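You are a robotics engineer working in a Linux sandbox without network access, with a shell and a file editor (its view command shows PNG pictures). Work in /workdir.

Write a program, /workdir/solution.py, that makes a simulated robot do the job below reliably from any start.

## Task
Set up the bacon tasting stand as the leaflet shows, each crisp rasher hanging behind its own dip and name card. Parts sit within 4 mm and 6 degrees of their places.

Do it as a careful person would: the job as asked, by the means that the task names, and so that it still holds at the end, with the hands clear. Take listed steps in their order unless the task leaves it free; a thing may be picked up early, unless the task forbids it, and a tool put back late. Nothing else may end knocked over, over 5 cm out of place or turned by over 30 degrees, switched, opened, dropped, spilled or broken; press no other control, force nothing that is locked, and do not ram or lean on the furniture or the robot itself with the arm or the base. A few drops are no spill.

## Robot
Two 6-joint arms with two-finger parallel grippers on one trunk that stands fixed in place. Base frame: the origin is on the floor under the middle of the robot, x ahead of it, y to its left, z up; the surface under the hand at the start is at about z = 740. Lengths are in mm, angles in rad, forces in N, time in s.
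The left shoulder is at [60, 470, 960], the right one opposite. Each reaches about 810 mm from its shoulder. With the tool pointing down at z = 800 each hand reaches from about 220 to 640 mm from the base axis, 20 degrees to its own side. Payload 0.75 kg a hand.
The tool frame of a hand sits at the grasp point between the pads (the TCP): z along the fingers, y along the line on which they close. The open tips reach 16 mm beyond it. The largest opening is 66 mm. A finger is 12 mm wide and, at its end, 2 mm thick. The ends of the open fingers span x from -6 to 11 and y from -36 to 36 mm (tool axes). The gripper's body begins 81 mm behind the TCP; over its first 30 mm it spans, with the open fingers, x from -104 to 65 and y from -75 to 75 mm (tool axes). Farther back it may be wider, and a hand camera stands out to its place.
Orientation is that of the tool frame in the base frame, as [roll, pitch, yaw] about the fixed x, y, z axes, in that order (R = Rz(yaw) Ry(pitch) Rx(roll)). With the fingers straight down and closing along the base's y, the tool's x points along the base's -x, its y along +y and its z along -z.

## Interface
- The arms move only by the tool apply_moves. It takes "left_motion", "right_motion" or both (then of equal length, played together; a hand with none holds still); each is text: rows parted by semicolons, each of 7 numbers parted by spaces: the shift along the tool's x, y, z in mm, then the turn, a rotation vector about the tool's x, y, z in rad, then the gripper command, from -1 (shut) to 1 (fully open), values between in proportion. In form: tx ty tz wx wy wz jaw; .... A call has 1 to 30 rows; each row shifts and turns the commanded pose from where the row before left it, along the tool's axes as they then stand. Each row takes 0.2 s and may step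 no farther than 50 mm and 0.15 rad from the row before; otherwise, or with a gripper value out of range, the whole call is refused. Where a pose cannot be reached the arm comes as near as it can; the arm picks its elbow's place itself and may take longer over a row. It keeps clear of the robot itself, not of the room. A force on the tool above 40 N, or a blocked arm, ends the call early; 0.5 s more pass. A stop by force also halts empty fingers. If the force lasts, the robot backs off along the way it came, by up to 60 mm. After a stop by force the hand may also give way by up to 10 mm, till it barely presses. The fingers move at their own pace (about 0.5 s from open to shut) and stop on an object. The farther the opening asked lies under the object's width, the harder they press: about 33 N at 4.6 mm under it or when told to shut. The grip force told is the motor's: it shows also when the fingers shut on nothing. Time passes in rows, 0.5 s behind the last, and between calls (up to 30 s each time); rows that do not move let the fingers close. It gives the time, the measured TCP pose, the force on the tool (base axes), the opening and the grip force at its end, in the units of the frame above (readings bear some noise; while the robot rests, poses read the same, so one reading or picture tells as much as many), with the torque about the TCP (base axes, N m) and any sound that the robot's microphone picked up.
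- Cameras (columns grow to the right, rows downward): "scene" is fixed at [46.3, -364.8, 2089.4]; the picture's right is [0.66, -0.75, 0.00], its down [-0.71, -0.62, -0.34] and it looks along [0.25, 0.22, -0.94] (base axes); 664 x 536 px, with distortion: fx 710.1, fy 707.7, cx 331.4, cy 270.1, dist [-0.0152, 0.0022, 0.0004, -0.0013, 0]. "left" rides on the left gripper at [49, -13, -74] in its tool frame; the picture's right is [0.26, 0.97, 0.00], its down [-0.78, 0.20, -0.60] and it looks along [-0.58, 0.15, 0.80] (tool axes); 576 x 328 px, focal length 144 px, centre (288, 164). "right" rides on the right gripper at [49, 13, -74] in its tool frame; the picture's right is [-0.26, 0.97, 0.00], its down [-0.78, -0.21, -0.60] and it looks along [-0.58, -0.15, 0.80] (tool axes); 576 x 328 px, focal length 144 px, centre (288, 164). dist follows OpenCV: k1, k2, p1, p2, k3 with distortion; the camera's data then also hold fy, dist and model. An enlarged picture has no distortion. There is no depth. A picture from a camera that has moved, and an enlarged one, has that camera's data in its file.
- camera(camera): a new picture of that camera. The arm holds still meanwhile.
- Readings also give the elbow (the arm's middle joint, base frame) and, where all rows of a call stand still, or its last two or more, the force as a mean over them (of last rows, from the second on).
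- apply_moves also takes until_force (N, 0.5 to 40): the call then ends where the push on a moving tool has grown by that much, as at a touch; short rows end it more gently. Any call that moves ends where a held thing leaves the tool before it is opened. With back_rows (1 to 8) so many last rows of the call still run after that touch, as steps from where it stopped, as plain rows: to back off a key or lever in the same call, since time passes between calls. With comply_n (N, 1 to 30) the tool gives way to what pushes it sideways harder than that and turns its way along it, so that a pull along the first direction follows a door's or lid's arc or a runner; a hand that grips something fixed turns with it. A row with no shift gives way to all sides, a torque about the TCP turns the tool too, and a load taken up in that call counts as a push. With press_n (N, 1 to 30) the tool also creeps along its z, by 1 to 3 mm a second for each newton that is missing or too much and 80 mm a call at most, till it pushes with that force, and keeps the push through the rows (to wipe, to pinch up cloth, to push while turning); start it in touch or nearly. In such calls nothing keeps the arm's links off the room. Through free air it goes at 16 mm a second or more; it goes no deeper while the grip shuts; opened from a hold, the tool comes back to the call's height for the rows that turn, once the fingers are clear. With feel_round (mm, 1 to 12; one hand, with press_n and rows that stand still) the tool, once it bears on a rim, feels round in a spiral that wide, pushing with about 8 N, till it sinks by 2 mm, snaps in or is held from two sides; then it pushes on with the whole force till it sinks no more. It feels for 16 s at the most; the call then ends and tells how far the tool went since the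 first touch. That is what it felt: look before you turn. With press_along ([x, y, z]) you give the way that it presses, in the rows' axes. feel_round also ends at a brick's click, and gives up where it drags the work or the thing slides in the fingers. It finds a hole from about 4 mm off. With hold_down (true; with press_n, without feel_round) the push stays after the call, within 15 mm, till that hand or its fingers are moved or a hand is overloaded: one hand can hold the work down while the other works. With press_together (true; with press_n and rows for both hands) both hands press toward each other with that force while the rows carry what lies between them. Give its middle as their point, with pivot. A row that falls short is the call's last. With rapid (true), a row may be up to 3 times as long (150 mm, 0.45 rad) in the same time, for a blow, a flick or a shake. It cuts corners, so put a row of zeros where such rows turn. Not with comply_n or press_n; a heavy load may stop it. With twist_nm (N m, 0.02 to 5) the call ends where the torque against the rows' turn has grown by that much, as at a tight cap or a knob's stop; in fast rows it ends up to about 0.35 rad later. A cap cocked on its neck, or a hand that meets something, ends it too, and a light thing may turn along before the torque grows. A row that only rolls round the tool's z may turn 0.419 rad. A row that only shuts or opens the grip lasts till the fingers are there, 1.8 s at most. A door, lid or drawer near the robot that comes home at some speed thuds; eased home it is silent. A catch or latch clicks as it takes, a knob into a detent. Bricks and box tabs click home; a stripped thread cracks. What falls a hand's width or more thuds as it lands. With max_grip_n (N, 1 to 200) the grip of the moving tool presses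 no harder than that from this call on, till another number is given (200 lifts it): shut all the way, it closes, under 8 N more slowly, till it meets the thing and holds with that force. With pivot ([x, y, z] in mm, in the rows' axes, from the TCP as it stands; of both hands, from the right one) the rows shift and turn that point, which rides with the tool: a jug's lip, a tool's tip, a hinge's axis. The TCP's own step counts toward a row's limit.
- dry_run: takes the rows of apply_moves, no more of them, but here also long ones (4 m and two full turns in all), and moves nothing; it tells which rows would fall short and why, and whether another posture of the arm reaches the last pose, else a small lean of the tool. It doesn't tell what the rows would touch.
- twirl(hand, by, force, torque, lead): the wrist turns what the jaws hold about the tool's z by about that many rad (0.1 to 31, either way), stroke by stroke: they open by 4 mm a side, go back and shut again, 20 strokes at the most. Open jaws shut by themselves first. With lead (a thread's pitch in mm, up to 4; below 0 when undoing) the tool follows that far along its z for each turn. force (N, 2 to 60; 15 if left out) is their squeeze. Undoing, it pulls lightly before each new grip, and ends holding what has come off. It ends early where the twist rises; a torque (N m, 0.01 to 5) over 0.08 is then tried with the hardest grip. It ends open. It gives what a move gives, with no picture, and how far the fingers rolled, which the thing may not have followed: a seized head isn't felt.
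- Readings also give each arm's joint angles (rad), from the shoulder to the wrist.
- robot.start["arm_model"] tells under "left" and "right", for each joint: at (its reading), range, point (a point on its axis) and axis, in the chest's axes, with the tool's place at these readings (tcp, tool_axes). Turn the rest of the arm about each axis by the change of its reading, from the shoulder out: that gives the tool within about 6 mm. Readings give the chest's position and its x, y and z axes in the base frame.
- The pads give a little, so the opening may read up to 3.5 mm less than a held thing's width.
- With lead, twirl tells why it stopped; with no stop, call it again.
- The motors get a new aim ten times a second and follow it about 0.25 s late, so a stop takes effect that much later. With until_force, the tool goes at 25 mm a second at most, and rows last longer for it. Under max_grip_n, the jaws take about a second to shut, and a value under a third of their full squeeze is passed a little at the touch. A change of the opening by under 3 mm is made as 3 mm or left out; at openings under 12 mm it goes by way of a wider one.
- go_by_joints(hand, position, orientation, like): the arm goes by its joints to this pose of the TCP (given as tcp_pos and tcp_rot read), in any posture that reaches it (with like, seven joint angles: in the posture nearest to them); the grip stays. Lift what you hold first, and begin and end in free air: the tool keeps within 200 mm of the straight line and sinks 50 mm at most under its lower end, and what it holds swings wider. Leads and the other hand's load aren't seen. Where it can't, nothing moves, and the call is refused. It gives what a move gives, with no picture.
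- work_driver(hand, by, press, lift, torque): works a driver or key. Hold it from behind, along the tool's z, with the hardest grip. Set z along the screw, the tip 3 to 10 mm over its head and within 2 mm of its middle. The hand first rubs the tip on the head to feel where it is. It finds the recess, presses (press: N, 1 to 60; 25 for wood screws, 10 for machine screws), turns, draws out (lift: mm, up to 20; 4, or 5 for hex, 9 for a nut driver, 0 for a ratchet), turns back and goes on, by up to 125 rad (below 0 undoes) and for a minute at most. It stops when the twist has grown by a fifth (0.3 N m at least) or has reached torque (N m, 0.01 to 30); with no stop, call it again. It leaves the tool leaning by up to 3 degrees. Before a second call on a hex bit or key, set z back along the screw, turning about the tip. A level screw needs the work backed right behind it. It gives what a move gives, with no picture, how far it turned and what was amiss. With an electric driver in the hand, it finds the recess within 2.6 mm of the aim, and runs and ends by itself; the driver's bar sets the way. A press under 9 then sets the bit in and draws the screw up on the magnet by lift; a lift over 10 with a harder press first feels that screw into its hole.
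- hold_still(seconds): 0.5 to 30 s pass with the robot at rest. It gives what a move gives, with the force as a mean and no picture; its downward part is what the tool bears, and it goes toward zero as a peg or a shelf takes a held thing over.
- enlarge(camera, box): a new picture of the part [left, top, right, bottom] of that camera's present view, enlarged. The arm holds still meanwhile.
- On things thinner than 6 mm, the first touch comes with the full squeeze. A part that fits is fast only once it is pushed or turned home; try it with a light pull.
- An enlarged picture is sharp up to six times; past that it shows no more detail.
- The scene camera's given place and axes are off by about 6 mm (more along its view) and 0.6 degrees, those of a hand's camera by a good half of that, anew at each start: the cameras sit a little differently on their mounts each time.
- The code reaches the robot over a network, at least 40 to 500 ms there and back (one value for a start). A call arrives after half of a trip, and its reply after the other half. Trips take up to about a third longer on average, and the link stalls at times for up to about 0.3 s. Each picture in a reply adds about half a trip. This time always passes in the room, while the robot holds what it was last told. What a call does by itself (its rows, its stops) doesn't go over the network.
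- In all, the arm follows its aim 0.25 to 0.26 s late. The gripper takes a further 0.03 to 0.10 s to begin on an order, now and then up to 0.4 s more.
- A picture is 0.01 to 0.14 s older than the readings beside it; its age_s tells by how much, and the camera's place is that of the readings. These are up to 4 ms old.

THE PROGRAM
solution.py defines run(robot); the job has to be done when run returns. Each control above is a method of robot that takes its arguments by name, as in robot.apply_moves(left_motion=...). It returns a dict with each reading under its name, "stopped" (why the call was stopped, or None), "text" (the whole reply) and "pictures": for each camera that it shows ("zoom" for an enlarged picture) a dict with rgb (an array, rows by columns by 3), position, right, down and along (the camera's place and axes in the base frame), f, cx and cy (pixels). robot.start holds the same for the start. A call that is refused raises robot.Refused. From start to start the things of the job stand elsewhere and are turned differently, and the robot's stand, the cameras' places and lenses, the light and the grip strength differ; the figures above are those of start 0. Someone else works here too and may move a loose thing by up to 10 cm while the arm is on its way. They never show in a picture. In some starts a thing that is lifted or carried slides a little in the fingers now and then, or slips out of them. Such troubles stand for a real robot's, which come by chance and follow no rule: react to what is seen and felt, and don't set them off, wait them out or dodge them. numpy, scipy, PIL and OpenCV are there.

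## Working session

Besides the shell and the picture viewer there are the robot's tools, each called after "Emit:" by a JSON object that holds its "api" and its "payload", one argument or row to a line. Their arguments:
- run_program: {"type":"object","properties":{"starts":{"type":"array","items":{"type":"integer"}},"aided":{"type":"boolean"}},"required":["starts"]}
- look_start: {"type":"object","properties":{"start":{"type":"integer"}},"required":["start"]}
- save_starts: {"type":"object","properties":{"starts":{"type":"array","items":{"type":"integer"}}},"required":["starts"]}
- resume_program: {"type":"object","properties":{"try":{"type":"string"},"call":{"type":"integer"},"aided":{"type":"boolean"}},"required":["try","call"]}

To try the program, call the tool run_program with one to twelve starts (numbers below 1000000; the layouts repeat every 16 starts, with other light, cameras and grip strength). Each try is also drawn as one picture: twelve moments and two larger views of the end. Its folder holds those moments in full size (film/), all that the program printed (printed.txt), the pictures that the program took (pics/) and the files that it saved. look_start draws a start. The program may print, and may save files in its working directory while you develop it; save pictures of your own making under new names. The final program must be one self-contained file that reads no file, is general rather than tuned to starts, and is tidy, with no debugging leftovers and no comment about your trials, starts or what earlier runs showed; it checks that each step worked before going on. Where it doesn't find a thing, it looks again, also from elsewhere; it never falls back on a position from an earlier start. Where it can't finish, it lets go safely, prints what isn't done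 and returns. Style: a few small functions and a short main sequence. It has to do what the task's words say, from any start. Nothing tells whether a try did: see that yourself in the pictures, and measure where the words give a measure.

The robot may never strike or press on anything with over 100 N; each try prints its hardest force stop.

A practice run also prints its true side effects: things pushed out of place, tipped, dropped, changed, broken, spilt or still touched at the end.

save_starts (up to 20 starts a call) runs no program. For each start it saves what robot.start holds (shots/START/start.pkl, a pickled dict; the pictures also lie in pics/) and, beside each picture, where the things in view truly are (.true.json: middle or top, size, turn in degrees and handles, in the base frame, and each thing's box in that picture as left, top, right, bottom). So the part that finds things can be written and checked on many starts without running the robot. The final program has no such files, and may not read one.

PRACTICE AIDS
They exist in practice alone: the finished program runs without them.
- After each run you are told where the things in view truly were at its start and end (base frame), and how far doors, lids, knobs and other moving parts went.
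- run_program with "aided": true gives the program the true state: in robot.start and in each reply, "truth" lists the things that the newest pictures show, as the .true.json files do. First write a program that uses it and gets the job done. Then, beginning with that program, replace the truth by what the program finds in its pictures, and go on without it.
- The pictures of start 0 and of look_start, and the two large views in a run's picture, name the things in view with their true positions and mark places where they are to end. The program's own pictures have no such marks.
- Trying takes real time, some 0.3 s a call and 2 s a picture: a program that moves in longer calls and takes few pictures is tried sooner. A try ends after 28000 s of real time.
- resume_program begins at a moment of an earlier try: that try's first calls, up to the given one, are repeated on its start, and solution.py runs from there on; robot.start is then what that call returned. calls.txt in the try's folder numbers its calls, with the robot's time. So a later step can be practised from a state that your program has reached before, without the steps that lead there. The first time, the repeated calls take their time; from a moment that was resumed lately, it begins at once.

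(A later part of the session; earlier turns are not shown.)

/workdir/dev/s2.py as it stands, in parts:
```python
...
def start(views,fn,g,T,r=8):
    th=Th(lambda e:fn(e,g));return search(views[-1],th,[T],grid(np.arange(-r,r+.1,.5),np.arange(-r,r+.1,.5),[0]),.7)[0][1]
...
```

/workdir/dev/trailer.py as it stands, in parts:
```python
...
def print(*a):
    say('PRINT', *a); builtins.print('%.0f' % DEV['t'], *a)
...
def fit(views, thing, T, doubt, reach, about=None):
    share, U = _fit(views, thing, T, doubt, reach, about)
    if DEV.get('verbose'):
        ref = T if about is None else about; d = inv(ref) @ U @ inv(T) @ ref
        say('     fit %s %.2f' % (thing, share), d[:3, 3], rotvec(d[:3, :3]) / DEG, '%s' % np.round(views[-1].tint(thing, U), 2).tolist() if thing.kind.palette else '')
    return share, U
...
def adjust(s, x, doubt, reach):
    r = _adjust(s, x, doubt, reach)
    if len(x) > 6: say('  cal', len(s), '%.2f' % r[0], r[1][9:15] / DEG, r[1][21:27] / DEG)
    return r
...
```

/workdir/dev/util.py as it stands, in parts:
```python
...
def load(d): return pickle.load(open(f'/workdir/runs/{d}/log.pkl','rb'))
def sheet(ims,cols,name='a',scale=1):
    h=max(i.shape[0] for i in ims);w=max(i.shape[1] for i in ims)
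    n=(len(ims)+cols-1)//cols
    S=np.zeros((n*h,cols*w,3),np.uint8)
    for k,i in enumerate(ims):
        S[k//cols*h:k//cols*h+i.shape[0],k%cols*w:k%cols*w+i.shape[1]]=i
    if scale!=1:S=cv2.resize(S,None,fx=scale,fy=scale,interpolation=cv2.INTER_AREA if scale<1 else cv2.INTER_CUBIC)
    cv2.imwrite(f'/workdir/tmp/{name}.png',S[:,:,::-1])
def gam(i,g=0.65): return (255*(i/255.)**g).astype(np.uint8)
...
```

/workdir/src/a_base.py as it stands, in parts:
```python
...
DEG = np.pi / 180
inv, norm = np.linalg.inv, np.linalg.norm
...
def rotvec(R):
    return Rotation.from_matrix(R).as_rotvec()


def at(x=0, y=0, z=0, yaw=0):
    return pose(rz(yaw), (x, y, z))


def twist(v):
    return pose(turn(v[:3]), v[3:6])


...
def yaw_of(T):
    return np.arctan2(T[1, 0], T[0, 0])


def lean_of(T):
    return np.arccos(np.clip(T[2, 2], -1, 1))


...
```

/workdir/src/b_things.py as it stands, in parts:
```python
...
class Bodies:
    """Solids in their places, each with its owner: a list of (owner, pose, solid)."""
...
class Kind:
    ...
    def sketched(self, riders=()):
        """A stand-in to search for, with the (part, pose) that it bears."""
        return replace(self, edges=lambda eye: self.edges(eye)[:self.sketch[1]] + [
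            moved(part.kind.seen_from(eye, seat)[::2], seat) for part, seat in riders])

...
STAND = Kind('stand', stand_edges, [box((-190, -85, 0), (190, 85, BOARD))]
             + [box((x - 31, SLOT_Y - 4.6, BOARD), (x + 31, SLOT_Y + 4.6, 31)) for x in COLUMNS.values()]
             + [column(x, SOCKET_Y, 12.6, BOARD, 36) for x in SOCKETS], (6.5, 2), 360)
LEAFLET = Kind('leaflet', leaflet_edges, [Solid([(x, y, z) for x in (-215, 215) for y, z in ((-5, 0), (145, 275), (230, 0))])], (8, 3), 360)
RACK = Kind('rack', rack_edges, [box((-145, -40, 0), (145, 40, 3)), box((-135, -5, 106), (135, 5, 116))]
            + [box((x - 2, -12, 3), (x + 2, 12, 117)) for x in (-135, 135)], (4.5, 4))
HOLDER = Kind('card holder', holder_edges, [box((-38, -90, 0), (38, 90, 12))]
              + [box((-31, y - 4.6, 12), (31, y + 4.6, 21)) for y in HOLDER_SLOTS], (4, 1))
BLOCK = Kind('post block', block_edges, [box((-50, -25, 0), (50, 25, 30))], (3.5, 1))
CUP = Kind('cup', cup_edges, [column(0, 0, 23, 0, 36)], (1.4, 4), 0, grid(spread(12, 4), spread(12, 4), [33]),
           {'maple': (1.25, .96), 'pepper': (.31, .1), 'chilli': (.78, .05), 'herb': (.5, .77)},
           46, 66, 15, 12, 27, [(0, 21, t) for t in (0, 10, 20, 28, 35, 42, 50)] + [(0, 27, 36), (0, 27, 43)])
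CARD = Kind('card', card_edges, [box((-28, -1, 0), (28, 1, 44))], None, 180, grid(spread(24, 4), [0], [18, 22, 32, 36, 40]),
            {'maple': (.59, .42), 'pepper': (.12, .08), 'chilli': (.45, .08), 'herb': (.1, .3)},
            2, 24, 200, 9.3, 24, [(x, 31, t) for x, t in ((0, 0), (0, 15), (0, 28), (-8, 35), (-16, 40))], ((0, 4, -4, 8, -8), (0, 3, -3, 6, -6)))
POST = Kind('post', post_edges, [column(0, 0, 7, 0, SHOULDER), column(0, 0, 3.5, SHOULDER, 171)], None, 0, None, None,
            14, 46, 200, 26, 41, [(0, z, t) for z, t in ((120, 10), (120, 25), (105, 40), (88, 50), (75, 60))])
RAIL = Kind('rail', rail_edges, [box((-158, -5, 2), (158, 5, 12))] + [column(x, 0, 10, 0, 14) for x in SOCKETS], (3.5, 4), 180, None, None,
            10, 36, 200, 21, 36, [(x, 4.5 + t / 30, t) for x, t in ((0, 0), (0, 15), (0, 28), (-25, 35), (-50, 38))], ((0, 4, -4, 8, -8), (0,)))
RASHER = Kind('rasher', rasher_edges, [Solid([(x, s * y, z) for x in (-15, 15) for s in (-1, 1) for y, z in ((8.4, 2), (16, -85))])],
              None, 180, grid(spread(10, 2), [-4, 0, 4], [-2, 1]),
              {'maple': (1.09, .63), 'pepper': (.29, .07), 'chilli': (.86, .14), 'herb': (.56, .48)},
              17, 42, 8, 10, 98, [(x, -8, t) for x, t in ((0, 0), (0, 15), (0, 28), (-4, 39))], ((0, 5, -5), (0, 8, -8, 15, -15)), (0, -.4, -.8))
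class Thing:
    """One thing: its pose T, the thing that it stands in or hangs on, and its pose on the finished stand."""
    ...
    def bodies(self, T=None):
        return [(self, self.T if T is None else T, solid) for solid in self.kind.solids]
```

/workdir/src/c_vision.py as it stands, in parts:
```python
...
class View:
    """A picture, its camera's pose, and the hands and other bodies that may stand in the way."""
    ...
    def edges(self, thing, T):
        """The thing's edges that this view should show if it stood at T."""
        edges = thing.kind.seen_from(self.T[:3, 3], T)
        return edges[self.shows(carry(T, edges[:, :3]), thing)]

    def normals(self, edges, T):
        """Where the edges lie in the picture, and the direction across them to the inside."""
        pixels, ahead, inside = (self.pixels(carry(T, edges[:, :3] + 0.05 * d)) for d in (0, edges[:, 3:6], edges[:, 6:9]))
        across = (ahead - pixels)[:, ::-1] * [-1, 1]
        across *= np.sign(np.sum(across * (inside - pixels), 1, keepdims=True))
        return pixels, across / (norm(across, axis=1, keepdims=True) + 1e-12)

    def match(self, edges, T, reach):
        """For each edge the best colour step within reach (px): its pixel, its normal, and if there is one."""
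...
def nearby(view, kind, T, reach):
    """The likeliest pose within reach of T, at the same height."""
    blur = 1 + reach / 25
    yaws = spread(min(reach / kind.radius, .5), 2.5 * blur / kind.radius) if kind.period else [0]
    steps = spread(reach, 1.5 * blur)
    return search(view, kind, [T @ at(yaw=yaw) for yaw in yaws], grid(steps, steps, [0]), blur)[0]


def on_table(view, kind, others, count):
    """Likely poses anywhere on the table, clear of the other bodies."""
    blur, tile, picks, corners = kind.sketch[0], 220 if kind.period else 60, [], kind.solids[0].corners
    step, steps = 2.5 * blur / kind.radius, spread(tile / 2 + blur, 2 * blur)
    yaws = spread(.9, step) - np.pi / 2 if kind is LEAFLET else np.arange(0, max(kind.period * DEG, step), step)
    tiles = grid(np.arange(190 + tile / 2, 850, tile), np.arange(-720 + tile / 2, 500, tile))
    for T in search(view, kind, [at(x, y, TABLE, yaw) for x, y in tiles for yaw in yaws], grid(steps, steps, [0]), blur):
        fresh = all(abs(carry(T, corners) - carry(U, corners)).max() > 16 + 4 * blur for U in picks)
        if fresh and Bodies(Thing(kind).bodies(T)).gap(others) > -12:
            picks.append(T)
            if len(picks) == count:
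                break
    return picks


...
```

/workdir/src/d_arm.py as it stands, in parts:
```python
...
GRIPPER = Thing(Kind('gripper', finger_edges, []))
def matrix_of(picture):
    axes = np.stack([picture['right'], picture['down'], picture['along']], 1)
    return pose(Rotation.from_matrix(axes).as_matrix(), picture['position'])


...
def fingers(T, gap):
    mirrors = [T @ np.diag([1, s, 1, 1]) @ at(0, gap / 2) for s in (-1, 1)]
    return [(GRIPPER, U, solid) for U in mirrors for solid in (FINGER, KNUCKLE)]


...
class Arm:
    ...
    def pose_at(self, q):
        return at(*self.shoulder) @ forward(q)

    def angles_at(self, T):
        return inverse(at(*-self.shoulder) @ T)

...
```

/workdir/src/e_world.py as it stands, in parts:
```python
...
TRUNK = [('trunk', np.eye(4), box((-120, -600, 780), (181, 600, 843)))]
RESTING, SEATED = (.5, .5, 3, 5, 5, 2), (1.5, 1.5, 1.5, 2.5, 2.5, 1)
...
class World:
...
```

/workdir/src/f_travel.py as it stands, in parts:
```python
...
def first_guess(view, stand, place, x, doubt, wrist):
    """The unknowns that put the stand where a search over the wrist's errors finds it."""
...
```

```bash
cd /workdir; cut -c1-210 runs/019_start0/dev.txt | head -150
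```

```text
  20.4 #8 SURVEY v001_survey lost [] 
      the stand est-true [15.4  2.1 -0.9] yaw 0.3 tilt 0
  20.4 #12   cal 1 0.99 [0. 0. 0. 0. 0. 0.] [0. 0. 0. 0. 0. 0.]
  46.9 #16   cal 3 0.62 [ 0.5 -0.2 -0.3 -2.9 -1.  -0.3] [0. 0. 0. 0. 0. 0.]
  52.5 #18   cal 5 0.77 [ 0.6 -0.  -0.7 -3.  -0.9  0.2] [0. 0. 0. 0. 0. 0.]
  60.6 #21   cal 7 0.68 [ 0.4 -0.3 -0.2 -2.9 -1.2 -0.1] [0. 0. 0. 0. 0. 0.]
  67.2 #23   cal 9 0.70 [ 0.8 -1.1  0.7 -3.5 -0.7 -0.1] [0. 0. 0. 0. 0. 0.]
  74.6 #25   cal 11 0.83 [ 1.5 -0.6 -0.1 -4.1  0.1  1.1] [0. 0. 0. 0. 0. 0.]
  80.8 #27   cal 13 0.83 [ 1.5 -0.6 -0.1 -4.1  0.1  1.1] [0. 0. 0. 0. 0. 0.]
 103.3 #32   cal 15 0.84 [ 1.7 -0.6 -0.1 -4.1  0.1  1.1] [ 0.6 -0.3  0.2 -0.7 -2.3  0.3]
 110.2 #34   cal 17 0.83 [ 2.1 -0.6 -0.1 -4.1  0.1  1.1] [ 0.3 -0.  -0.  -0.5 -2.7 -0.4]
 115.2 #36   cal 19 0.83 [ 2.  -0.6 -0.1 -4.1  0.1  1.1] [ 0.3 -0.2  0.3 -0.4 -2.8 -0.4]
 120.0 #38   cal 21 0.82 [ 1.9 -0.5 -0.1 -4.1  0.1  1.1] [ 0.4 -0.1 -0.  -0.6 -2.5  0. ]
 129.0 #41   cal 23 0.82 [ 1.9 -0.5 -0.2 -4.1  0.1  1.1] [ 0.4 -0.1 -0.1 -0.5 -2.5  0.1]
 134.4 #43   cal 25 0.82 [ 1.9 -0.5 -0.2 -4.1  0.1  1.1] [ 0.4 -0.  -0.1 -0.5 -2.5  0.1]
 134.4 #43 CALIBRATED (array([ 1.5, -0.6, -0.1, -4.1,  0.1,  1.1]), array([-0.4, -0.2,  0.1]), array([ 1.7,  2.4, -2.1])) (array([ 0.4, -0. , -0.1, -0.5, -2.5,  0.1]), array([ 0.1, -0. ,  0. ]), array([ 0.5, -0
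 143.6 #49 SURVEY v002_survey lost [] 
      the stand est-true [9.8 1.8 0. ] yaw 0.8 tilt 0 
      the maple cup est-true [ 7.6  2.4 -0.5] yaw 0.0 tilt 0 
      the pepper cup est-true [ 6.7  1.1 -0.7] yaw 0.0 tilt 0 
      the chilli cup est-true [ 7.3  1.2 -0.6] yaw 0.0 tilt 0 
      the herb cup est-true [ 8.2  2.7 -0.5] yaw 0.0 tilt 0 
      the rail est-true [10.1  0.2 -0.4] yaw 0.3 tilt 0
 143.6 #49 TAKE the herb cup left tilt 0 lean 0 slope 0.0 cost 0.0 at [536.3 305.7 739.5] on None cpu 48
 185.2 #53      fit the herb cup 0.94 [-3.9 -3.9  5.4] [ 0.  -0.4 -0. ] [0.4699999988079071, 0.6800000071525574]
 185.2 #53      fit the herb cup 0.94 [0.6 0.5 5.4] [ 0.  -0.4 -0. ] [0.4699999988079071, 0.6800000071525574]
 185.2 #53   inspect the herb cup v003_inspect_herb_cup est-true [ 4.2 -1.2  4.9] yaw 0.0 tilt 0 off [-494.7  148.8   -5.1] lean 0.6
 187.8 #54        move z 817 miss [2.3 0.6 1.3] [ 0.3 -0.3 -0.3] strain -0.47
 190.1 #55        move z 782 miss [-1.4 -3.4 -2.1] [ 0.2 -0.1 -0.7] strain -0.41
 192.0 #56        move z 782 miss [-2.6 -1.6 -1.7] [ 0.2  0.5 -0.2] strain -0.41
 193.7 #57        move z 782 miss [ 0.8 -2.5  0.2] [-0.1 -0.1 -0.2] strain -0.41
 195.5 #58        move z 782 miss [ 0.6 -1.8 -0.6] [-0.2 -0.1  0. ] strain -0.41
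 197.2 #59        move z 782 miss [-1.  -0.3 -1.1] [ 0.1  0.2 -0.1] strain -0.41
 202.4 #61        move z 809 miss [-3.3  1.5 -6.2] [ 0.4  0.7 -0. ] strain -0.46
 202.4 #62      fit the herb cup 0.71 [-0.1  0.2 -1.2] [-0.2 -0.7 -0. ] [0.27000001072883606, 0.3799999952316284]
 202.4 #62   hold gap 45.1 est-true [ 3.7 -0.5  4.9] yaw 0.0 tilt 1 v004_hold_herb_cup
 202.4 #62 PUT the herb cup left tilt 0 lean 0 slope 0.0 cost 0.3 at [405.7  35.4 750. ] on the stand
 207.9 #65      fit the herb cup 0.96 [-0. -0.  0.] [ 0.3 -0.   0. ] [0.41999998688697815, 0.7699999809265137]
 207.9 #65   hold gap 45.1 est-true [ 4.  -1.5  2.2] yaw 0.0 tilt 0 
 207.9 #65      fit the stand 0.73 [ 1.4 -1.  -2.2] [0.1 0.1 0.2] 
 207.9 #65   aim est-true [ 9.2  0.4 -2.4] yaw 1.0 tilt 0 v005_aim_herb_cup
 210.7 #66        move z 798 miss [3.2 4.2 2.3] [ 0.3 -0.3  0.2] strain -0.23
 212.6 #67        move z 798 miss [3.1 2.4 2.1] [ 0.2 -0.3  0.4] strain -0.23
 214.5 #68        move z 798 miss [3.5 1.4 2.1] [-0.  -0.5  0.5] strain -0.23
 216.4 #69        move z 798 miss [3.  1.  2.1] [-0.  -0.5  0.4] strain -0.23
 218.2 #70        move z 798 miss [2.5 0.7 2. ] [-0.  -0.2  0.5] strain -0.23
 220.5 #71        move z 790 miss [ 2.  -0.5  9.1] [-0.3 -0.4  0.1] strain -0.22
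 220.5 #71   insert False
 222.4 #72        move z 811 miss [-3.6  0.2 -9.1] [0.5 0.7 0. ] strain -0.25
 222.4 #74      fit the herb cup 0.95 [ 0.1  0.1 -0.9] [-1.7 -1.2 -0. ] [0.49000000953674316, 0.8500000238418579]
 222.4 #74   hold gap 45.1 est-true [ 4.7 -1.6  2.4] yaw 0.0 tilt 2 
 222.4 #74      fit the stand 0.75 [0.5 0.  1.6] [-1.2 -0.1  0.2] 
 222.4 #74   aim est-true [10.  -0.  -0.9] yaw 1.3 tilt 0 v006_aim_herb_cup
 224.8 #75        move z 799 miss [-3.6 -3.5 -1.2] [ 0.   0.  -0.3] strain -0.20
 226.7 #76        move z 799 miss [-2.3 -1.6 -1.3] [-0.1  0.4 -0. ] strain -0.20
 228.6 #77        move z 799 miss [-3.6  0.3 -1.2] [ 0.2  0.5 -0.1] strain -0.20
 230.3 #78        move z 799 miss [-1.4 -1.9 -0.1] [-0.1  0.2 -0.1] strain -0.20
 232.0 #79        move z 799 miss [-1.9 -0.9 -0.5] [-0.   0.1 -0.1] strain -0.20
 234.1 #80        move z 790 miss [-2.8 -2.3  6.3] [-0.2  0.1 -0.1] strain -0.19
 234.1 #80   insert False
 236.3 #81        move z 811 miss [-1.2  3.3 -4.8] [0.6 0.5 0. ] strain -0.22
 236.3 #83      fit the herb cup 0.94 [-0.1  0.1  0.1] [-0.2 -1.4 -0. ] [0.46000000834465027, 0.8299999833106995]
 236.3 #83   hold gap 45.1 est-true [ 4.5 -1.3  2.7] yaw 0.0 tilt 1 
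 236.3 #83      fit the stand 0.74 [-0.3  0.2 -0.4] [-0.4 -0.1  0.1] 
 236.3 #83   aim est-true [10.3  0.3 -1.3] yaw 1.3 tilt 0 v007_aim_herb_cup
 238.9 #84        move z 798 miss [-0.5 -0.9  1.1] [0.2 0.  0.1] strain -0.17
 240.6 #85        move z 798 miss [-1.2 -1.   0.6] [-0.1 -0.   0.2] strain -0.17
 242.3 #86        move z 798 miss [-1.3 -0.   1.2] [ 0.3  0.1 -0.1] strain -0.17
 244.1 #87        move z 798 miss [-0.8 -0.2  1.1] [-0.1  0.2  0.2] strain -0.17
 245.8 #88        move z 798 miss [ 0.1 -1.2  1.8] [-0.3 -0.1  0.1] strain -0.17
 248.1 #89        move z 790 miss [ 1.5 -2.5  9.6] [-0.5 -0.3  0.1] strain -0.16
 248.1 #89   insert False
 249.9 #90        move z 811 miss [-0.7  1.5 -7.6] [ 0.5  0.2 -0. ] strain -0.19
 249.9 #92      fit the herb cup 0.93 [-0.  -0.  -0.1] [-0.1 -0.9 -0. ] [0.47999998927116394, 0.8299999833106995]
 249.9 #92   hold gap 45.1 est-true [ 4.2 -1.4  2.7] yaw 0.0 tilt 2 
 249.9 #92      fit the stand 0.71 [ 0.   0.4 -0.2] [-0.3  0.1  0.2] 
 249.9 #92   aim est-true [11.2  0.4 -1.9] yaw 1.5 tilt 0 v008_aim_herb_cup
 252.4 #93        move z 798 miss [ 2.7 -0.5  3.7] [-0.3 -0.3  0.2] strain -0.15
 254.3 #94        move z 798 miss [1.7 0.8 1.7] [-0.  -0.   0.2] strain -0.15
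 256.1 #95        move z 798 miss [2.1 0.4 1.6] [-0.  -0.1  0.1] strain -0.15
 257.8 #96        move z 798 miss [1.7 0.1 1.7] [-0.1 -0.2  0.1] strain -0.15
 259.4 #97        move z 798 miss [1.5 0.3 1.6] [-0.1 -0.2  0.1] strain -0.15
 261.7 #98        move z 789 miss [ 2.  -0.2 10. ] [-0.  -0.2  0.1] strain -0.14
 261.7 #98   insert False
 263.6 #99        move z 810 miss [-2.3  0.3 -8.7] [ 0.4  0.4 -0.3] strain -0.17
 263.6 #99 PRINT the herb cup does not go into its seat
 263.6 #99 PUT the herb cup left tilt 0 lean 0 slope 0.0 cost 0.0 at [536.3 305.7 739.5] on None
 268.9 #102      fit the herb cup 0.81 [-0.   0.   0.2] [-0.3 -1.1 -0. ] [0.2800000011920929, 0.4099999964237213]
 268.9 #102   hold gap 45.5 est-true [ 3.7 -1.3  4.3] yaw 0.0 tilt 1 
 271.8 #103        move z 789 miss [ 0.5 -3.   2.4] [-0.5 -0.1  0.1] strain -0.36
 273.5 #104        move z 789 miss [ 1.1 -1.7 -0.9] [-0.3 -0.3  0. ] strain -0.36
 275.2 #105        move z 789 miss [ 0.9 -1.6 -1.2] [-0.3 -0.3  0. ] strain -0.36
 276.9 #106        move z 789 miss [-0.2 -0.6 -0.2] [-0.1  0.   0. ] strain -0.36
 279.0 #107        move z 780 miss [-0.2 -0.3  1.6] [-0.1  0.   0.1] strain -0.34
 279.0 #107   insert True
 280.9 #108        move z 774 miss [ 0.7 -0.6  5.4] [-0.2 -0.1  0.1] strain -0.33
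 284.8 #110        move z 811 miss [ 0.  -0.6 -0.1] [-0.2 -0.2 -0.1] strain -0.39
 286.3 #113      fit the herb cup 0.93 [ 1.  -0.6  5.3] [ 0.  -0.3 -0. ] [0.4000000059604645, 0.5699999928474426]
 286.3 #113      fit the herb cup 0.93 [-3.4  1.6  5.3] [ 0.1 -0.3  0. ] [0.4000000059604645, 0.5699999928474426]
 286.3 #113   inspect the herb cup v009_inspect_herb_cup est-true [ 4.1 -0.9  4.8] yaw 0.0 tilt 0 off [-497.5  157.4    0.8] lean 2.4
 298.0 #119 SURVEY v010_survey lost [] 
      the stand est-true [11.2  0.4 -1.9] yaw 1.5 tilt 0 
      the maple cup est-true [ 7.6  2.4 -0.5] yaw 0.0 tilt 0 
      the pepper cup est-true [ 6.7  1.1 -0.7] yaw 0.0 tilt 0 
      the chilli cup est-true [ 7.3  1.2 -0.6] yaw 0.0 tilt 0 
      the herb cup est-true [ 4.1 -0.9  4.8] yaw 0.0 tilt 0 
      the rail est-true [10.1  0.2 -0.4] yaw 0.3 tilt 0
 298.0 #119 TAKE the chilli cup left tilt 36 lean 0 slope 0.0 cost 1.6 at [340.4 299.2 739.4] on None cpu 50
 311.7 #123      fit the chilli cup 0.34 [-0.6 -1.  -0. ] [0.5 0.1 0. ] [0.75, 0.0]
 311.7 #123      fit the chilli cup 0.81 [0.8 5.2 2.7] [-0.6 -0.3  0. ] [0.8899999856948853, 0.03999999910593033]
 311.7 #123   inspect the chilli cup v011_inspect_chilli_cup est-true [ 3.6 -2.3  2. ] yaw 0.0 tilt 0 off [-427.2  -42.9   -8.5] lean 2.4
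 314.3 #124        move z 811 miss [ 4.  -2.2  4.6] [-0.3 -0.9 -0.3] strain -0.29
 316.4 #125        move z 783 miss [ 0.6 -0.5  0.2] [-0.   0.3  0.2] strain -0.28
 321.6 #127        move z 810 miss [-0.1  0.1  0.2] [-0.1  0.  -0.1] strain -0.29
 321.6 #128      fit the chilli cup 0.92 [ 0.8  0.2 -2. ] [-0.6  0.   0.5] [0.800000011920929, 0.10000000149011612]
 321.6 #128   hold gap 44.8 est-true [ 3.3 -0.8  3.1] yaw 0.0 tilt 0 v012_hold_chilli_cup
 321.6 #128 PUT the chilli cup left tilt 36 lean 0 slope 0.0 cost 3.0 at [ 420.8 -125.6  748.4] on the stand
 327.9 #131      fit the chilli cup 0.88 [ 0.5 -0.1 -0.4] [ 0.2 -0.6 -0.1] [1.0, 0.0]
 327.9 #131   hold gap 44.8 est-true [ 4.2 -1.6  2.1] yaw 0.0 tilt 2 
 327.9 #131      fit the stand 0.42 [ 1.1 -3.   1.9] [1.4 1.4 2.5] 
 327.9 #131   aim est-true [11.2  0.4 -1.9] yaw 1.5 tilt 0 v013_aim_chilli_cup
 327.9 #131   insert None
 327.9 #131 PRINT the stand is not where it was
 327.9 #131 PUT the chilli cup left tilt 36 lean 0 slope 0.0 cost 1.6 at [340.4 299.2 739.4] on None
 334.6 #134      fit the chilli cup 0.91 [2.4 0.  3.3] [ 0.   0.5 -0. ] [0.6800000071525574, 0.019999999552965164]
 334.6 #134   hold gap 44.8 est-true [ 3.  -1.1  3.2] yaw 0.0 tilt 1 
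 337.3 #135        move z 798 miss [-6.   0.5 -2.6] [0.4 0.7 0.1] strain -0.29
 339.2 #136        move z 798 miss [-2.2  0.6 -1. ] [0.2 0.4 0.2] strain -0.29
 340.9 #137        move z 798 miss [-1.4  0.3 -0.4] [-0.1  0.2  0.1] strain -0.29
 342.6 #138        move z 798 miss [-0.2  1.4 -0.8] [0.3 0.  0.2] strain -0.29
 344.3 #139        move z 798 miss [ 0.5 -1.   0.1] [-0.1 -0.2 -0. ] strain -0.29
 346.6 #140        move z 789 miss [ 2.4  1.2 -0.7] [ 0.  -0.   0.6] strain -0.29
 346.6 #140   insert True
 348.5 #141        move z 783 miss [ 3.2 -0.5  4.3] [-0.5 -0.5  0. ] strain -0.28
 352.5 #143        move z 808 miss [3.2 0.  1.6] [-0.1 -0.4  0.1] strain -0.30
 354.1 #146      fit the chilli cup 0.39 [1.7 2.2 4.5] [ 0.1  0.1 -0. ] [0.8600000143051147, 0.07000000029802322]
 354.1 #146      fit the chilli cup 0.83 [-0.4  6.8  3.7] [ 0.2 -0.1  0. ] [0.8799999952316284, 0.07000000029802322]
 354.1 #146   inspect the chilli cup v014_inspect_chilli_cup est-true [ 3.3 -1.7  3. ] yaw 0.0 tilt 0 off [-430.3  -35.    -7.2] lean 2.2
 366.2 #152 SURVEY v015_survey lost [] 
      the stand est-true [9.9 1.7 0. ] yaw 0.8 tilt 0 
      the maple cup est-true [ 7.6  2.4 -0.5] yaw 0.0 tilt 0 
      the pepper cup est-true [ 6.7  1.1 -0.7] yaw 0.0 tilt 0 
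      the chilli cup est-true [ 3.3 -1.7  3. ] yaw 0.0 tilt 0 
      the herb cup est-true [ 4.1 -0.9  4.8] yaw 0.0 tilt 0 
      the rail est-true [10.1  0.2 -0.4] yaw 0.3 tilt 0
 366.2 #152 TAKE the pepper cup left tilt 20 lean 0 slope 0.0 cost 1.3 at [364.7 375.1 739.3] on None cpu 59
 383.0 #156      fit the pepper cup 0.95 [-4.3 -2.2  4.3] [ 0.1 -0.3  0. ] [0.2199999988079071, 0.07000000029802322]
 383.0 #156      fit the pepper cup 0.83 [-2.  -6.2  3.9] [-0.1  0.1 -0. ] [0.2199999988079071, 0.07000000029802322]
 383.0 #156   inspect the pepper cup v016_inspect_pepper_cup est-true [ 2.3 -1.1  3.6] yaw 0.0 tilt 0 off [-420.2  -16.9   -6.1] lean 0.5
 385.7 #157        move z 815 miss [ 3.2 -0.5  3. ] [ 0.  -0.8 -0. ] strain -0.36
```

```bash
cd /workdir; cut -c1-260 runs/019_start5/dev.txt | head -34
```

```text
  20.4 #8 SURVEY v001_survey lost [] 
      the stand est-true [ 3.4 -6.4  7.2] yaw 0.5 tilt 0
  20.4 #12   cal 1 0.98 [0. 0. 0. 0. 0. 0.] [0. 0. 0. 0. 0. 0.]
  51.2 #16   cal 3 0.96 [ 0.2  0.4 -0.4 -0.6 -1.4 -0.5] [0. 0. 0. 0. 0. 0.]
  58.1 #18   cal 5 0.96 [ 0.2  0.4 -0.4 -0.6 -1.4 -0.5] [0. 0. 0. 0. 0. 0.]
  64.7 #20   cal 7 0.92 [ 0.5 -0.3  0.4 -1.1 -1.  -0.4] [0. 0. 0. 0. 0. 0.]
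  70.1 #22   cal 9 0.92 [ 0.5 -0.3  0.4 -1.1 -1.3 -0.4] [0. 0. 0. 0. 0. 0.]
  78.0 #24   cal 11 0.90 [ 0.5 -0.1  0.1 -1.2 -1.2 -0.4] [0. 0. 0. 0. 0. 0.]
  85.5 #26   cal 13 0.90 [ 0.6 -0.1  0.  -1.2 -1.1 -0.3] [0. 0. 0. 0. 0. 0.]
 112.2 #31   cal 15 0.90 [ 0.5 -0.1  0.  -1.2 -1.  -0.3] [-1.1 -0.   0.5  0.6  1.6  0. ]
 119.6 #33   cal 17 0.85 [ 0.5 -0.1  0.  -1.2 -1.1 -0.3] [-1.6  0.3 -0.1  1.4  2.4 -0.6]
 125.0 #35   cal 19 0.87 [-0.  -0.1  0.1 -1.2 -1.1 -0.3] [-1.7 -0.1  0.2  1.7  3.  -0.3]
 130.5 #37   cal 21 0.85 [-0.3 -0.1  0.  -1.2 -1.  -0.3] [-1.6  0.  -0.2  1.6  3.6  0.5]
 140.4 #40   cal 23 0.85 [-0.3 -0.1  0.1 -1.2 -1.  -0.3] [-1.7 -0.  -0.2  1.6  3.6  0.5]
 146.2 #42   cal 25 0.84 [-0.3 -0.1  0.  -1.2 -1.  -0.3] [-1.7 -0.1 -0.1  1.6  3.6  0.5]
 146.2 #42 CALIBRATED (array([ 0.6, -0.1,  0. , -1.2, -1.1, -0.3]), array([ 0.2, -0. ,  0.2]), array([-1.7,  6.7, -0.7])) (array([-1.7, -0.1, -0.1,  1.6,  3.6,  0.5]), array([-0.3, -0.1, -0.1]), array([-1.9,  1.6, -0.1])) est-true [-2.1 -3.7  0. ] yaw -0.5 til
 156.6 #48 SURVEY v002_survey lost ['the card holder', 'the post block', 'the maple cup', 'the pepper cup', 'the chilli cup', 'the herb cup', 'the pepper card', 'the chilli card', 'the herb card', 'the first post', 'the second post'] 
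      the stand est-true [-2.1 -3.7  0. ] yaw -0.5 tilt 0 
      the rail est-true [-3.9 -1.1  0.9] yaw -0.5 tilt 0
 192.3 #50 SURVEY v003_survey lost ['the card holder', 'the post block', 'the maple cup', 'the pepper cup', 'the chilli cup', 'the herb cup', 'the pepper card', 'the chilli card', 'the herb card', 'the first post', 'the second post']
 215.1 #53 SURVEY v004_survey lost ['the card holder', 'the post block', 'the maple cup', 'the chilli cup', 'the herb cup', 'the pepper card', 'the chilli card', 'the herb card', 'the first post', 'the second post'] 
      the pepper cup est-true [   1.9 -439.6    0.9] yaw 0.0 tilt 0
 238.4 #57 SURVEY v005_survey lost ['the card holder', 'the post block', 'the maple cup', 'the chilli cup', 'the herb cup', 'the pepper card', 'the herb card', 'the first post', 'the second post']
 263.6 #62 SURVEY v006_survey lost ['the card holder', 'the post block', 'the maple cup', 'the chilli cup', 'the herb cup', 'the pepper card', 'the herb card', 'the first post', 'the second post']
 290.1 #67 SURVEY v007_survey lost ['the post block', 'the maple cup', 'the chilli cup', 'the herb cup', 'the first post', 'the second post']
 319.1 #72 SURVEY v008_survey lost ['the maple cup', 'the chilli cup', 'the herb cup']
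 319.1 #72 PRINT the herb cup is not in sight
 333.9 #78 SURVEY v009_survey lost ['the card holder', 'the post block', 'the maple cup', 'the pepper cup', 'the chilli cup', 'the herb cup', 'the pepper card', 'the herb card', 'the first post', 'the second post'] 
      the stand est-true [-2.1 -3.7  0. ] yaw -0.5 tilt 0 
      the rail est-true [-3.9 -1.1  0.9] yaw -0.5 tilt 0
 357.8 #80 SURVEY v010_survey lost ['the card holder', 'the post block', 'the maple cup', 'the pepper cup', 'the chilli cup', 'the herb cup', 'the pepper card', 'the herb card', 'the first post', 'the second post']
 380.5 #83 SURVEY v011_survey lost ['the card holder', 'the post block', 'the maple cup', 'the pepper cup', 'the chilli cup', 'the herb cup', 'the pepper card', 'the herb card', 'the first post', 'the second post']
 406.9 #87 SURVEY v012_survey lost ['the card holder', 'the post block', 'the maple cup', 'the chilli cup', 'the herb cup', 'the pepper card', 'the herb card', 'the first post', 'the second post'] 
      the pepper cup est-true [  15.6 -359.6    0.4] yaw 0.0 tilt 0
```

View /workdir/runs/019_start0/v005_aim_herb_cup.jpg

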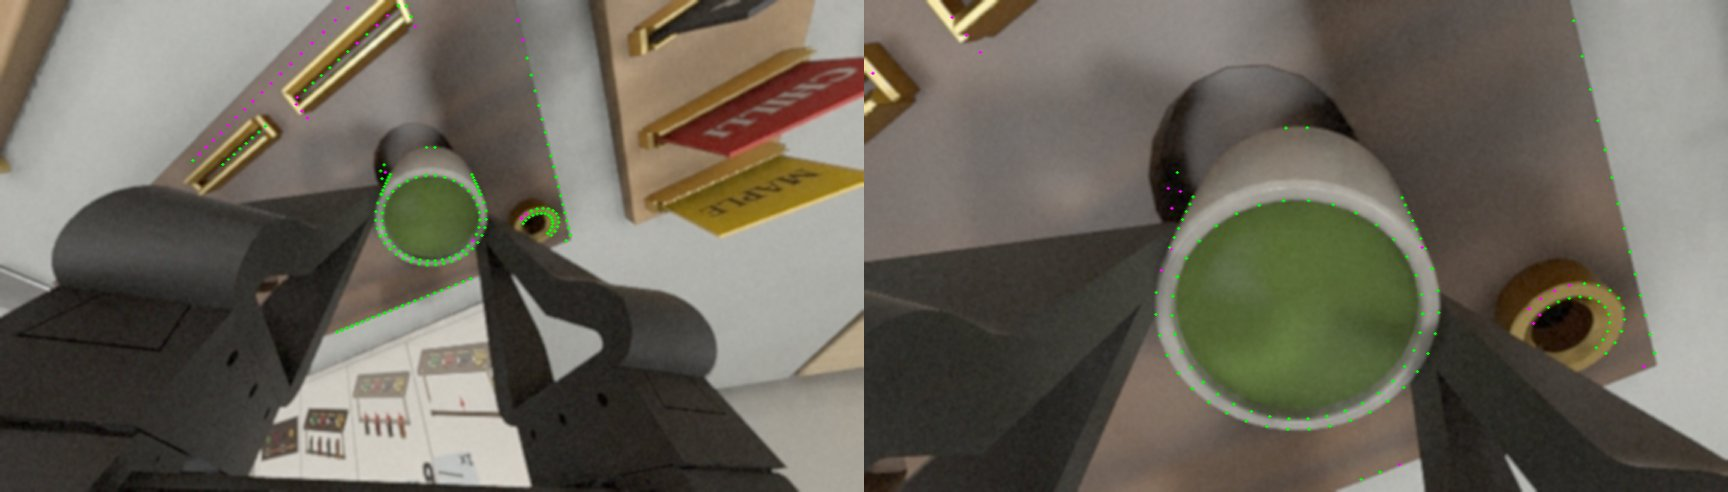

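View /workdir/runs/019_start5/v002_survey.jpg

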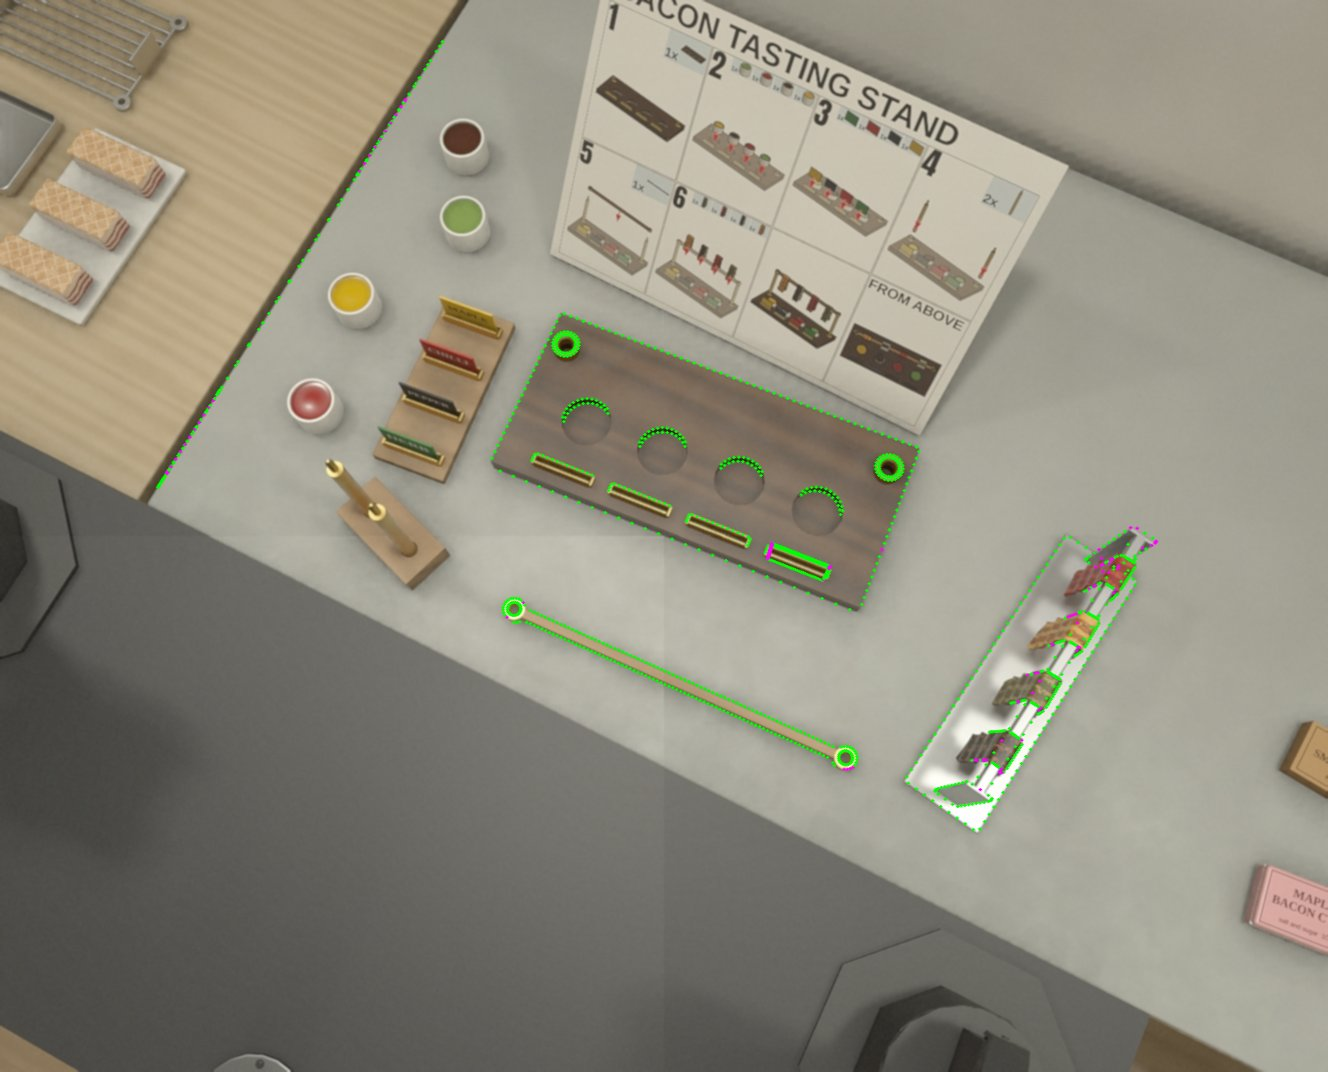

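```bash
cd /workdir/dev; cat >> lib.py <<'E'
KINDS={k.name:k for k in (STAND,LEAFLET,RACK,HOLDER,BLOCK,CUP,CARD,POST,RAIL,RASHER)}
def saved(run,n):
    f=glob.glob(f'/workdir/runs/{run}/v{n:03d}_*.pkl')[0];d=pickle.load(open(f,'rb'));things=[]
    for name,label,T,known,sup in d['things']:
        t=Thing(KINDS[name],label);t.T,t.lost=T,not known;things.append(t)
    for t,x in zip(things,d['things']):t.support=None if x[4] is None else things[x[4]]
    B=TRUNK+[b for t in things if t.known for b in t.bodies()]
    views=[View(dict(v,rgb=cv2.imdecode(v['rgb'],1)),v['T'],fingers(*v['hands']) if v['hands'] else [],B) for v in d['views']]
    return views,things,d['truth']
def show(views,things,name='a',k=1.5):
    ims=[]
    for v in views:
        im=cv2.resize(gam(np.clip(v.rgb,0,255)),None,fx=k,fy=k,interpolation=cv2.INTER_CUBIC)
        for thing in things:
            E=v.edges(thing,thing.T)
            if len(E):
                u,_=v.normals(E,thing.T);m,n,f=v.match(E,thing.T,2)
                for a,b,c in zip(u,m,f):cv2.circle(im,tuple((((a+.5)*k-.5)*16).astype(int)),16,(0,255,0) if c and norm(a-b)<1.2 else (255,0,255),-1,cv2.LINE_AA,4)
        ims.append(im)
    if name:sheet(ims,2,name)
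    return ims
E
python - <<'E'
from lib import *
v,L,tr=saved('019_start5',1);print(v[0].T[:3,3],L[1].T[:3,3],yaw_of(L[1].T)/DEG,lean_of(L[1].T)/DEG)
L[1].lost=True;B=Bodies(TRUNK+L[0].bodies());v[0].bodies=B
for T in on_table(v[0],LEAFLET.sketched(),B,8):
    s,U=fit(v,L[1],nearby(v[0],LEAFLET.sketched(),T,40),RESTING,4);print('%.2f'%s,U[:3,3],round(yaw_of(U)/DEG),len(v[0].edges(L[1],U)))
E
ls ../runs/019_start0/pics | head -40
```

```text
[ 121.3 -203.5 1834.8] [412.71 394.78 740.07] -179.87052506356153 0.11061264381712768
0.74 [593.51 -45.2  748.21] -91 122
0.75 [593.46 -45.22 748.27] -91 122
0.17 [316.16 306.45 743.01] -74 125
0.28 [286.42 314.66 739.36] -84 129
0.19 [615.78 -42.26 739.53] -98 120
0.25 [343.39 319.6  741.94] -83 129
0.18 [553.5   39.35 738.98] -75 124
0.75 [412.71 394.78 740.07] -180 129
000_left.json
000_left.png
000_right.json
000_right.png
000_scene.json
000_scene.png
008_zoom.json
008_zoom.png
009_zoom.json
009_zoom.png
010_zoom.json
010_zoom.png
011_zoom.json
011_zoom.png
012_zoom.json
012_zoom.png
014_zoom.json
014_zoom.png
015_zoom.json
015_zoom.png
016_zoom.json
016_zoom.png
022_left.json
022_left.png
025_left.json
025_left.png
029_left.json
029_left.png
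032_left.json
032_left.png
035_left.json
035_left.png
038_left.json
038_left.png
045_right.json
045_right.png
049_right.json
049_right.png
051_right.json
051_right.png
```

```bash
cd /workdir; sed -i "s/if kind is LEAFLET else np.arange/if kind.name == LEAFLET.name else np.arange/" src/c_vision.py; cd dev; cat > cal5.py <<'E'
from lib import *
import json,sys,os
from PIL import Image
def pics(run):
    out=[]
    for f in sorted(glob.glob(f'../runs/{run}/pics/*.json')):
        if '.true' in f:continue
        j=json.load(open(f));j['file']=f[:-5]+'.png';out.append(j)
    return out
if __name__=='__main__':
    P=pics('019_start0');print(P[0]);print(P[3]);print(P[15])
E
python cal5.py; head -30 ../runs/019_start0/calls.txt | cut -c1-150
```

```text
{'position': [374.3, 311.5, 1082.7], 'right': [-0.2538, 0.9672, 0.0101], 'down': [0.7867, 0.2004, 0.584], 'along': [0.5628, 0.1561, -0.8117], 'f': 144.4, 'cx': 288.0, 'cy': 164.0, 'age_s': 0.024, 'file': '../runs/019_start0/pics/000_left.png'}
{'position': [46.3, -364.8, 2089.4], 'right': [0.6592, -0.7519, 0.0], 'down': [-0.7078, -0.6206, -0.3374], 'along': [0.2537, 0.2225, -0.9413], 'f': 1409.4, 'cx': 661.1, 'cy': 540.4, 'age_s': 0.051, 'file': '../runs/019_start0/pics/008_zoom.png'}
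{'position': [435.9, 301.4, 1116.0], 'right': [0.9544, 0.1586, -0.2529], 'down': [0.2542, -0.8762, 0.4096], 'along': [-0.1566, -0.4552, -0.8765], 'f': 144.4, 'cx': 288.0, 'cy': 164.0, 'age_s': 0.026, 'file': '../runs/019_start0/pics/035_left.png'}
1 6.7 s apply_moves
2 8.5 s apply_moves
3 15.2 s apply_moves
4 20.4 s apply_moves
5 20.6 s enlarge
6 20.9 s enlarge
7 21.2 s enlarge
8 21.5 s enlarge
9 31.1 s enlarge
10 31.4 s enlarge
11 31.7 s enlarge
12 32.0 s enlarge
13 39.3 s apply_moves
14 46.0 s apply_moves
15 46.9 s apply_moves
16 47.1 s camera
17 52.5 s apply_moves
18 52.6 s camera
19 59.7 s apply_moves
20 60.6 s apply_moves
21 60.8 s camera
22 67.2 s apply_moves
23 67.4 s camera
24 74.6 s apply_moves
25 74.9 s camera
26 80.8 s apply_moves
27 81.0 s camera
28 88.6 s apply_moves
29 91.4 s apply_moves
30 98.2 s apply_moves
```

```bash
cd /workdir/dev; cat > cal5.py <<'E'
from lib import *
import json,sys,os
class Rob:
    def __init__(s,k):s.start=pickle.load(open(f'../shots/{k}/start.pkl','rb'))
def pics(run):
    out=[]
    for f in sorted(glob.glob(f'../runs/{run}/pics/*.json')):
        if '.true' in f or '/000_' in f:continue
        j=json.load(open(f));j['file']=f[:-5]+'.png';j['cam']=f[:-5].split('_')[-1];out.append(j)
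    return out
def rgb(p):return dict(p,rgb=cv2.imread(p['file'])[:,:,::-1])
def harness(run,k,n=6):
    w=World(Rob(k));P=pics(run);t=[t for t in saved(run,1)[2] if 'stand' in t['name']][0];S=at(*t['centre'][:2],740,t['yaw']*DEG);looks=[]
    for arm in w.arms:
        for p in [p for p in P if p['cam']==arm.side][:n]:
            q=arm.angles_at(matrix_of(p)@inv(arm.given_mount));looks.append((arm,q,View(rgb(p),matrix_of(p),fingers(arm.pose_at(q),66))))
    return w,S,looks
if __name__=='__main__':
  for run,k in(('019_start0',0),('019_start5',5)):
    w,S,looks=harness(run,k)
    for tight in (1,0):
        doubt=np.r_[[.005,.5,.5] if tight else [.02,15,15],([.03]*6+[.006]*3+[4]*3)*2]
        if tight:x=0*doubt
        stand=lambda x:S@at(x[1],x[2],0,x[0]);sight=[]
        for i,(arm,q,view) in enumerate(looks):
            own=3+12*(arm.side=='right')
            tool=lambda x,view=view,arm=arm,own=own:view.T@inv(arm.given_mount@twist(x[own+6:]))
            sight+=[(view,GRIPPER,tool),(view,w.stand,lambda x,tool=tool,arm=arm,q=q,own=own:tool(x)@inv(arm.pose_at(q+x[own:own+6]))@stand(x))]
            if tight:
                if i%6==0:x=first_guess(*sight[-1],x,doubt,slice(own+3,own+6))
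                sh,x=adjust(sight,x,doubt,8)
        sh,x=adjust(sight,x,doubt,4);sh,x=adjust(sight,x,doubt,4)
        print(run,'tight',tight,'%.2f'%sh,x[0]/DEG,x[1:3],'\n',x[3:12]/DEG,x[12:15],'\n',x[15:24]/DEG,x[24:])
        ims=[]
        for (view,_,place),(arm,q,_) in zip(sight[1::2],looks):
            T=place(x);s0=adjust([(view,w.stand,place)],x,doubt*1e-4,1)[0];s,U=fit([view],w.stand,T,(2,2,2,8,8,8),5);D=T@inv(U)
            if tight:print('   ',arm.side,q,'%.2f %.2f'%(s0,s),(D@view.T-view.T)[:3,3],rotvec(D[:3,:3])/DEG,'at stand',(T-U)[:3,3]);w.stand.T=T;ims+=show([view],[w.stand],None,1)
        if tight and k==0:sheet(ims,3)
E
python cal5.py
```

```text
019_start0 tight 1 0.76 0.5369035963706872 [0.28 2.53] 
 [ 1.33 -0.76  0.14 -4.12  0.17  0.93 -0.34 -0.22  0.07] [ 1.77  2.56 -2.23] 
 [ 0.61 -0.44  0.27 -0.46 -2.17  0.63  0.48  0.1  -0.04] [ 0.28  0.07 -0.88]
    left [-0.98  0.6   0.9  -0.13  1.32 -0.27] 0.14 0.91 [-4.16  3.17 -3.13] [-0.35 -0.82 -0.24] at stand [ 0.31  0.6  -0.81]
    left [-1.72 -0.55  2.42  0.7   1.2  -1.88] 0.21 0.69 [-5.22  1.87  1.6 ] [ 0.02 -0.14  0.06] at stand [-4.14  2.37  2.42]
    left [-0.21 -0.49  2.32 -0.41  1.18  1.6 ] 0.12 0.68 [ 3.94  4.71 -1.33] [-0.48  0.46 -0.1 ] at stand [0.32 1.59 1.55]
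    left [-0.52 -0.5   2.31 -0.04  0.9  -0.41] 0.12 0.83 [-4.44  3.2  -3.01] [-0.1  -0.97 -0.28] at stand [-0.69  1.64  0.97]
    left [-0.52  0.43  1.08  0.    1.96  1.17] 0.16 0.76 [-0.97  5.62 -0.51] [-0.38 -0.26 -0.2 ] at stand [-0.35  2.92  1.87]
    left [-1.69 -0.1   1.77  0.39  1.73 -0.67] 0.34 0.74 [-9.25  1.07 -3.56] [-0.03 -0.75 -0.01] at stand [-4.67  0.83  2.05]
    right [0.88 0.32 1.27 0.02 1.24 0.61] 0.11 0.91 [-7.11 -1.94 -2.82] [ 0.2  -1.22 -0.07] at stand [ 0.45 -0.81 -0.78]
    right [ 0.05 -0.55  2.39  0.66  1.23 -1.89] 0.18 0.68 [-6.69 -3.87 -1.64] [ 0.34 -0.86 -0.18] at stand [-1.18 -2.61  2.86]
    right [ 0.31  0.57  0.88  0.44  1.7  -1.16] 0.30 0.80 [-6.53 -4.42 -2.24] [ 0.54 -0.85 -0.2 ] at stand [-0.62 -0.84 -1.67]
    right [ 1.09 -0.41  2.12 -0.39  1.3  -0.75] 0.23 0.71 [-6.28 -2.79 -2.28] [ 0.82 -0.37  0.31] at stand [-5.02  3.68  2.13]
    right [ 1.33 -0.15  2.06 -0.63  0.91  1.68] 0.33 0.78 [5.99 1.46 6.04] [-0.08  1.14 -0.2 ] at stand [-0.15  0.06  0.7 ]
    right [ 0.79 -0.4   2.22 -0.41  0.86  0.47] 0.20 0.88 [-10.03   0.11  -3.41] [-0.01 -1.52 -0.11] at stand [-1.11 -0.31  1.21]
019_start0 tight 0 0.81 0.8661494476045566 [-1.15  9.85] 
 [ 1.92 -0.53 -0.15 -4.08  0.13  1.14 -0.39 -0.18  0.06] [ 1.69  2.44 -2.1 ] 
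 [ 0.38 -0.03 -0.1  -0.55 -2.48  0.11  0.08 -0.    0.  ] [ 0.51 -0.64 -0.61]
019_start5 tight 1 0.81 -0.31749960682895184 [ 1.62 -0.9 ] 
 [-0.02 -0.   -0.13 -1.27 -0.88 -0.41  0.13 -0.02  0.17] [-1.67  6.67 -0.87] 
 [-1.57  0.07 -0.3   1.58  3.47  0.35 -0.43 -0.06 -0.1 ] [-1.84  1.43 -0.01]
    left [-0.93  0.59  0.9  -0.14  1.32 -0.26] 0.28 0.91 [-4.87  2.65 -3.06] [-0.26 -0.89 -0.3 ] at stand [-0.1   0.39 -0.52]
    left [-0.24 -0.23  1.97 -0.36  1.38  1.11] 0.18 0.75 [-0.83  4.32 -0.48] [-0.23 -0.31 -0.1 ] at stand [0.33 2.61 2.2 ]
    left [-1.56 -0.2   2.    0.32  0.96 -0.34] 0.19 0.80 [-3.7   3.34 -2.56] [-0.03 -0.55 -0.5 ] at stand [-2.68 -0.31  1.36]
    left [-0.95  0.52  0.96 -0.33  1.56  1.12] 0.13 0.88 [-1.24  0.61  0.37] [ 0.   -0.17 -0.04] at stand [-0.31  0.53  0.75]
    left [-1.42  0.55  0.88  0.45  1.67 -1.15] 0.23 0.71 [-1.42  4.4  -1.16] [-0.23 -0.2  -0.54] at stand [-0.58 -0.05  0.1 ]
    left [-1.19  0.01  1.78  0.17  1.14  0.72] 0.37 0.76 [0.44 3.1  0.31] [-0.17  0.01 -0.38] at stand [-1.17  0.51  0.96]
    right [0.84 0.32 1.26 0.02 1.25 0.6 ] 0.11 0.88 [-4.44 -0.34 -2.98] [ 0.17 -0.83  0.16] at stand [ 0.44  1.1  -0.75]
    right [ 0.05 -0.55  2.39  0.63  1.16 -1.88] 0.17 0.64 [ 0.58 -0.21 -0.89] [0.13 0.16 0.01] at stand [-0.34  0.56 -0.68]
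    right [ 0.31  0.56  0.88  0.4   1.61 -1.14] 0.10 0.81 [ 0.53 -0.16 -0.64] [ 0.16 -0.11  0.25] at stand [ 0.19  0.67 -0.04]
    right [ 1.11 -0.41  2.12 -0.43  1.21 -0.73] 0.22 0.66 [ 2.91 -2.86 -0.73] [0.17 0.08 0.02] at stand [ 2.33 -1.71 -0.24]
    right [ 1.32 -0.16  2.06 -0.66  0.8   1.68] 0.19 0.72 [8.31 0.49 2.86] [-0.13  0.95  0.  ] at stand [ 3.3  -0.18 -2.18]
    right [ 0.78 -0.4   2.23 -0.44  0.77  0.46] 0.17 0.84 [-2.3  -0.68 -8.37] [ 0.47 -0.97  0.17] at stand [ 1.93  2.35 -2.8 ]
019_start5 tight 0 0.82 -0.5101481469472426 [ 4.33 -2.21] 
 [-0.2   0.09 -0.29 -1.27 -0.9  -0.35  0.15 -0.06  0.15] [-1.61  6.66 -0.78] 
 [-1.71 -0.08 -0.12  1.58  3.57  0.5  -0.3  -0.06 -0.12] [-1.86  1.67 -0.16]
```

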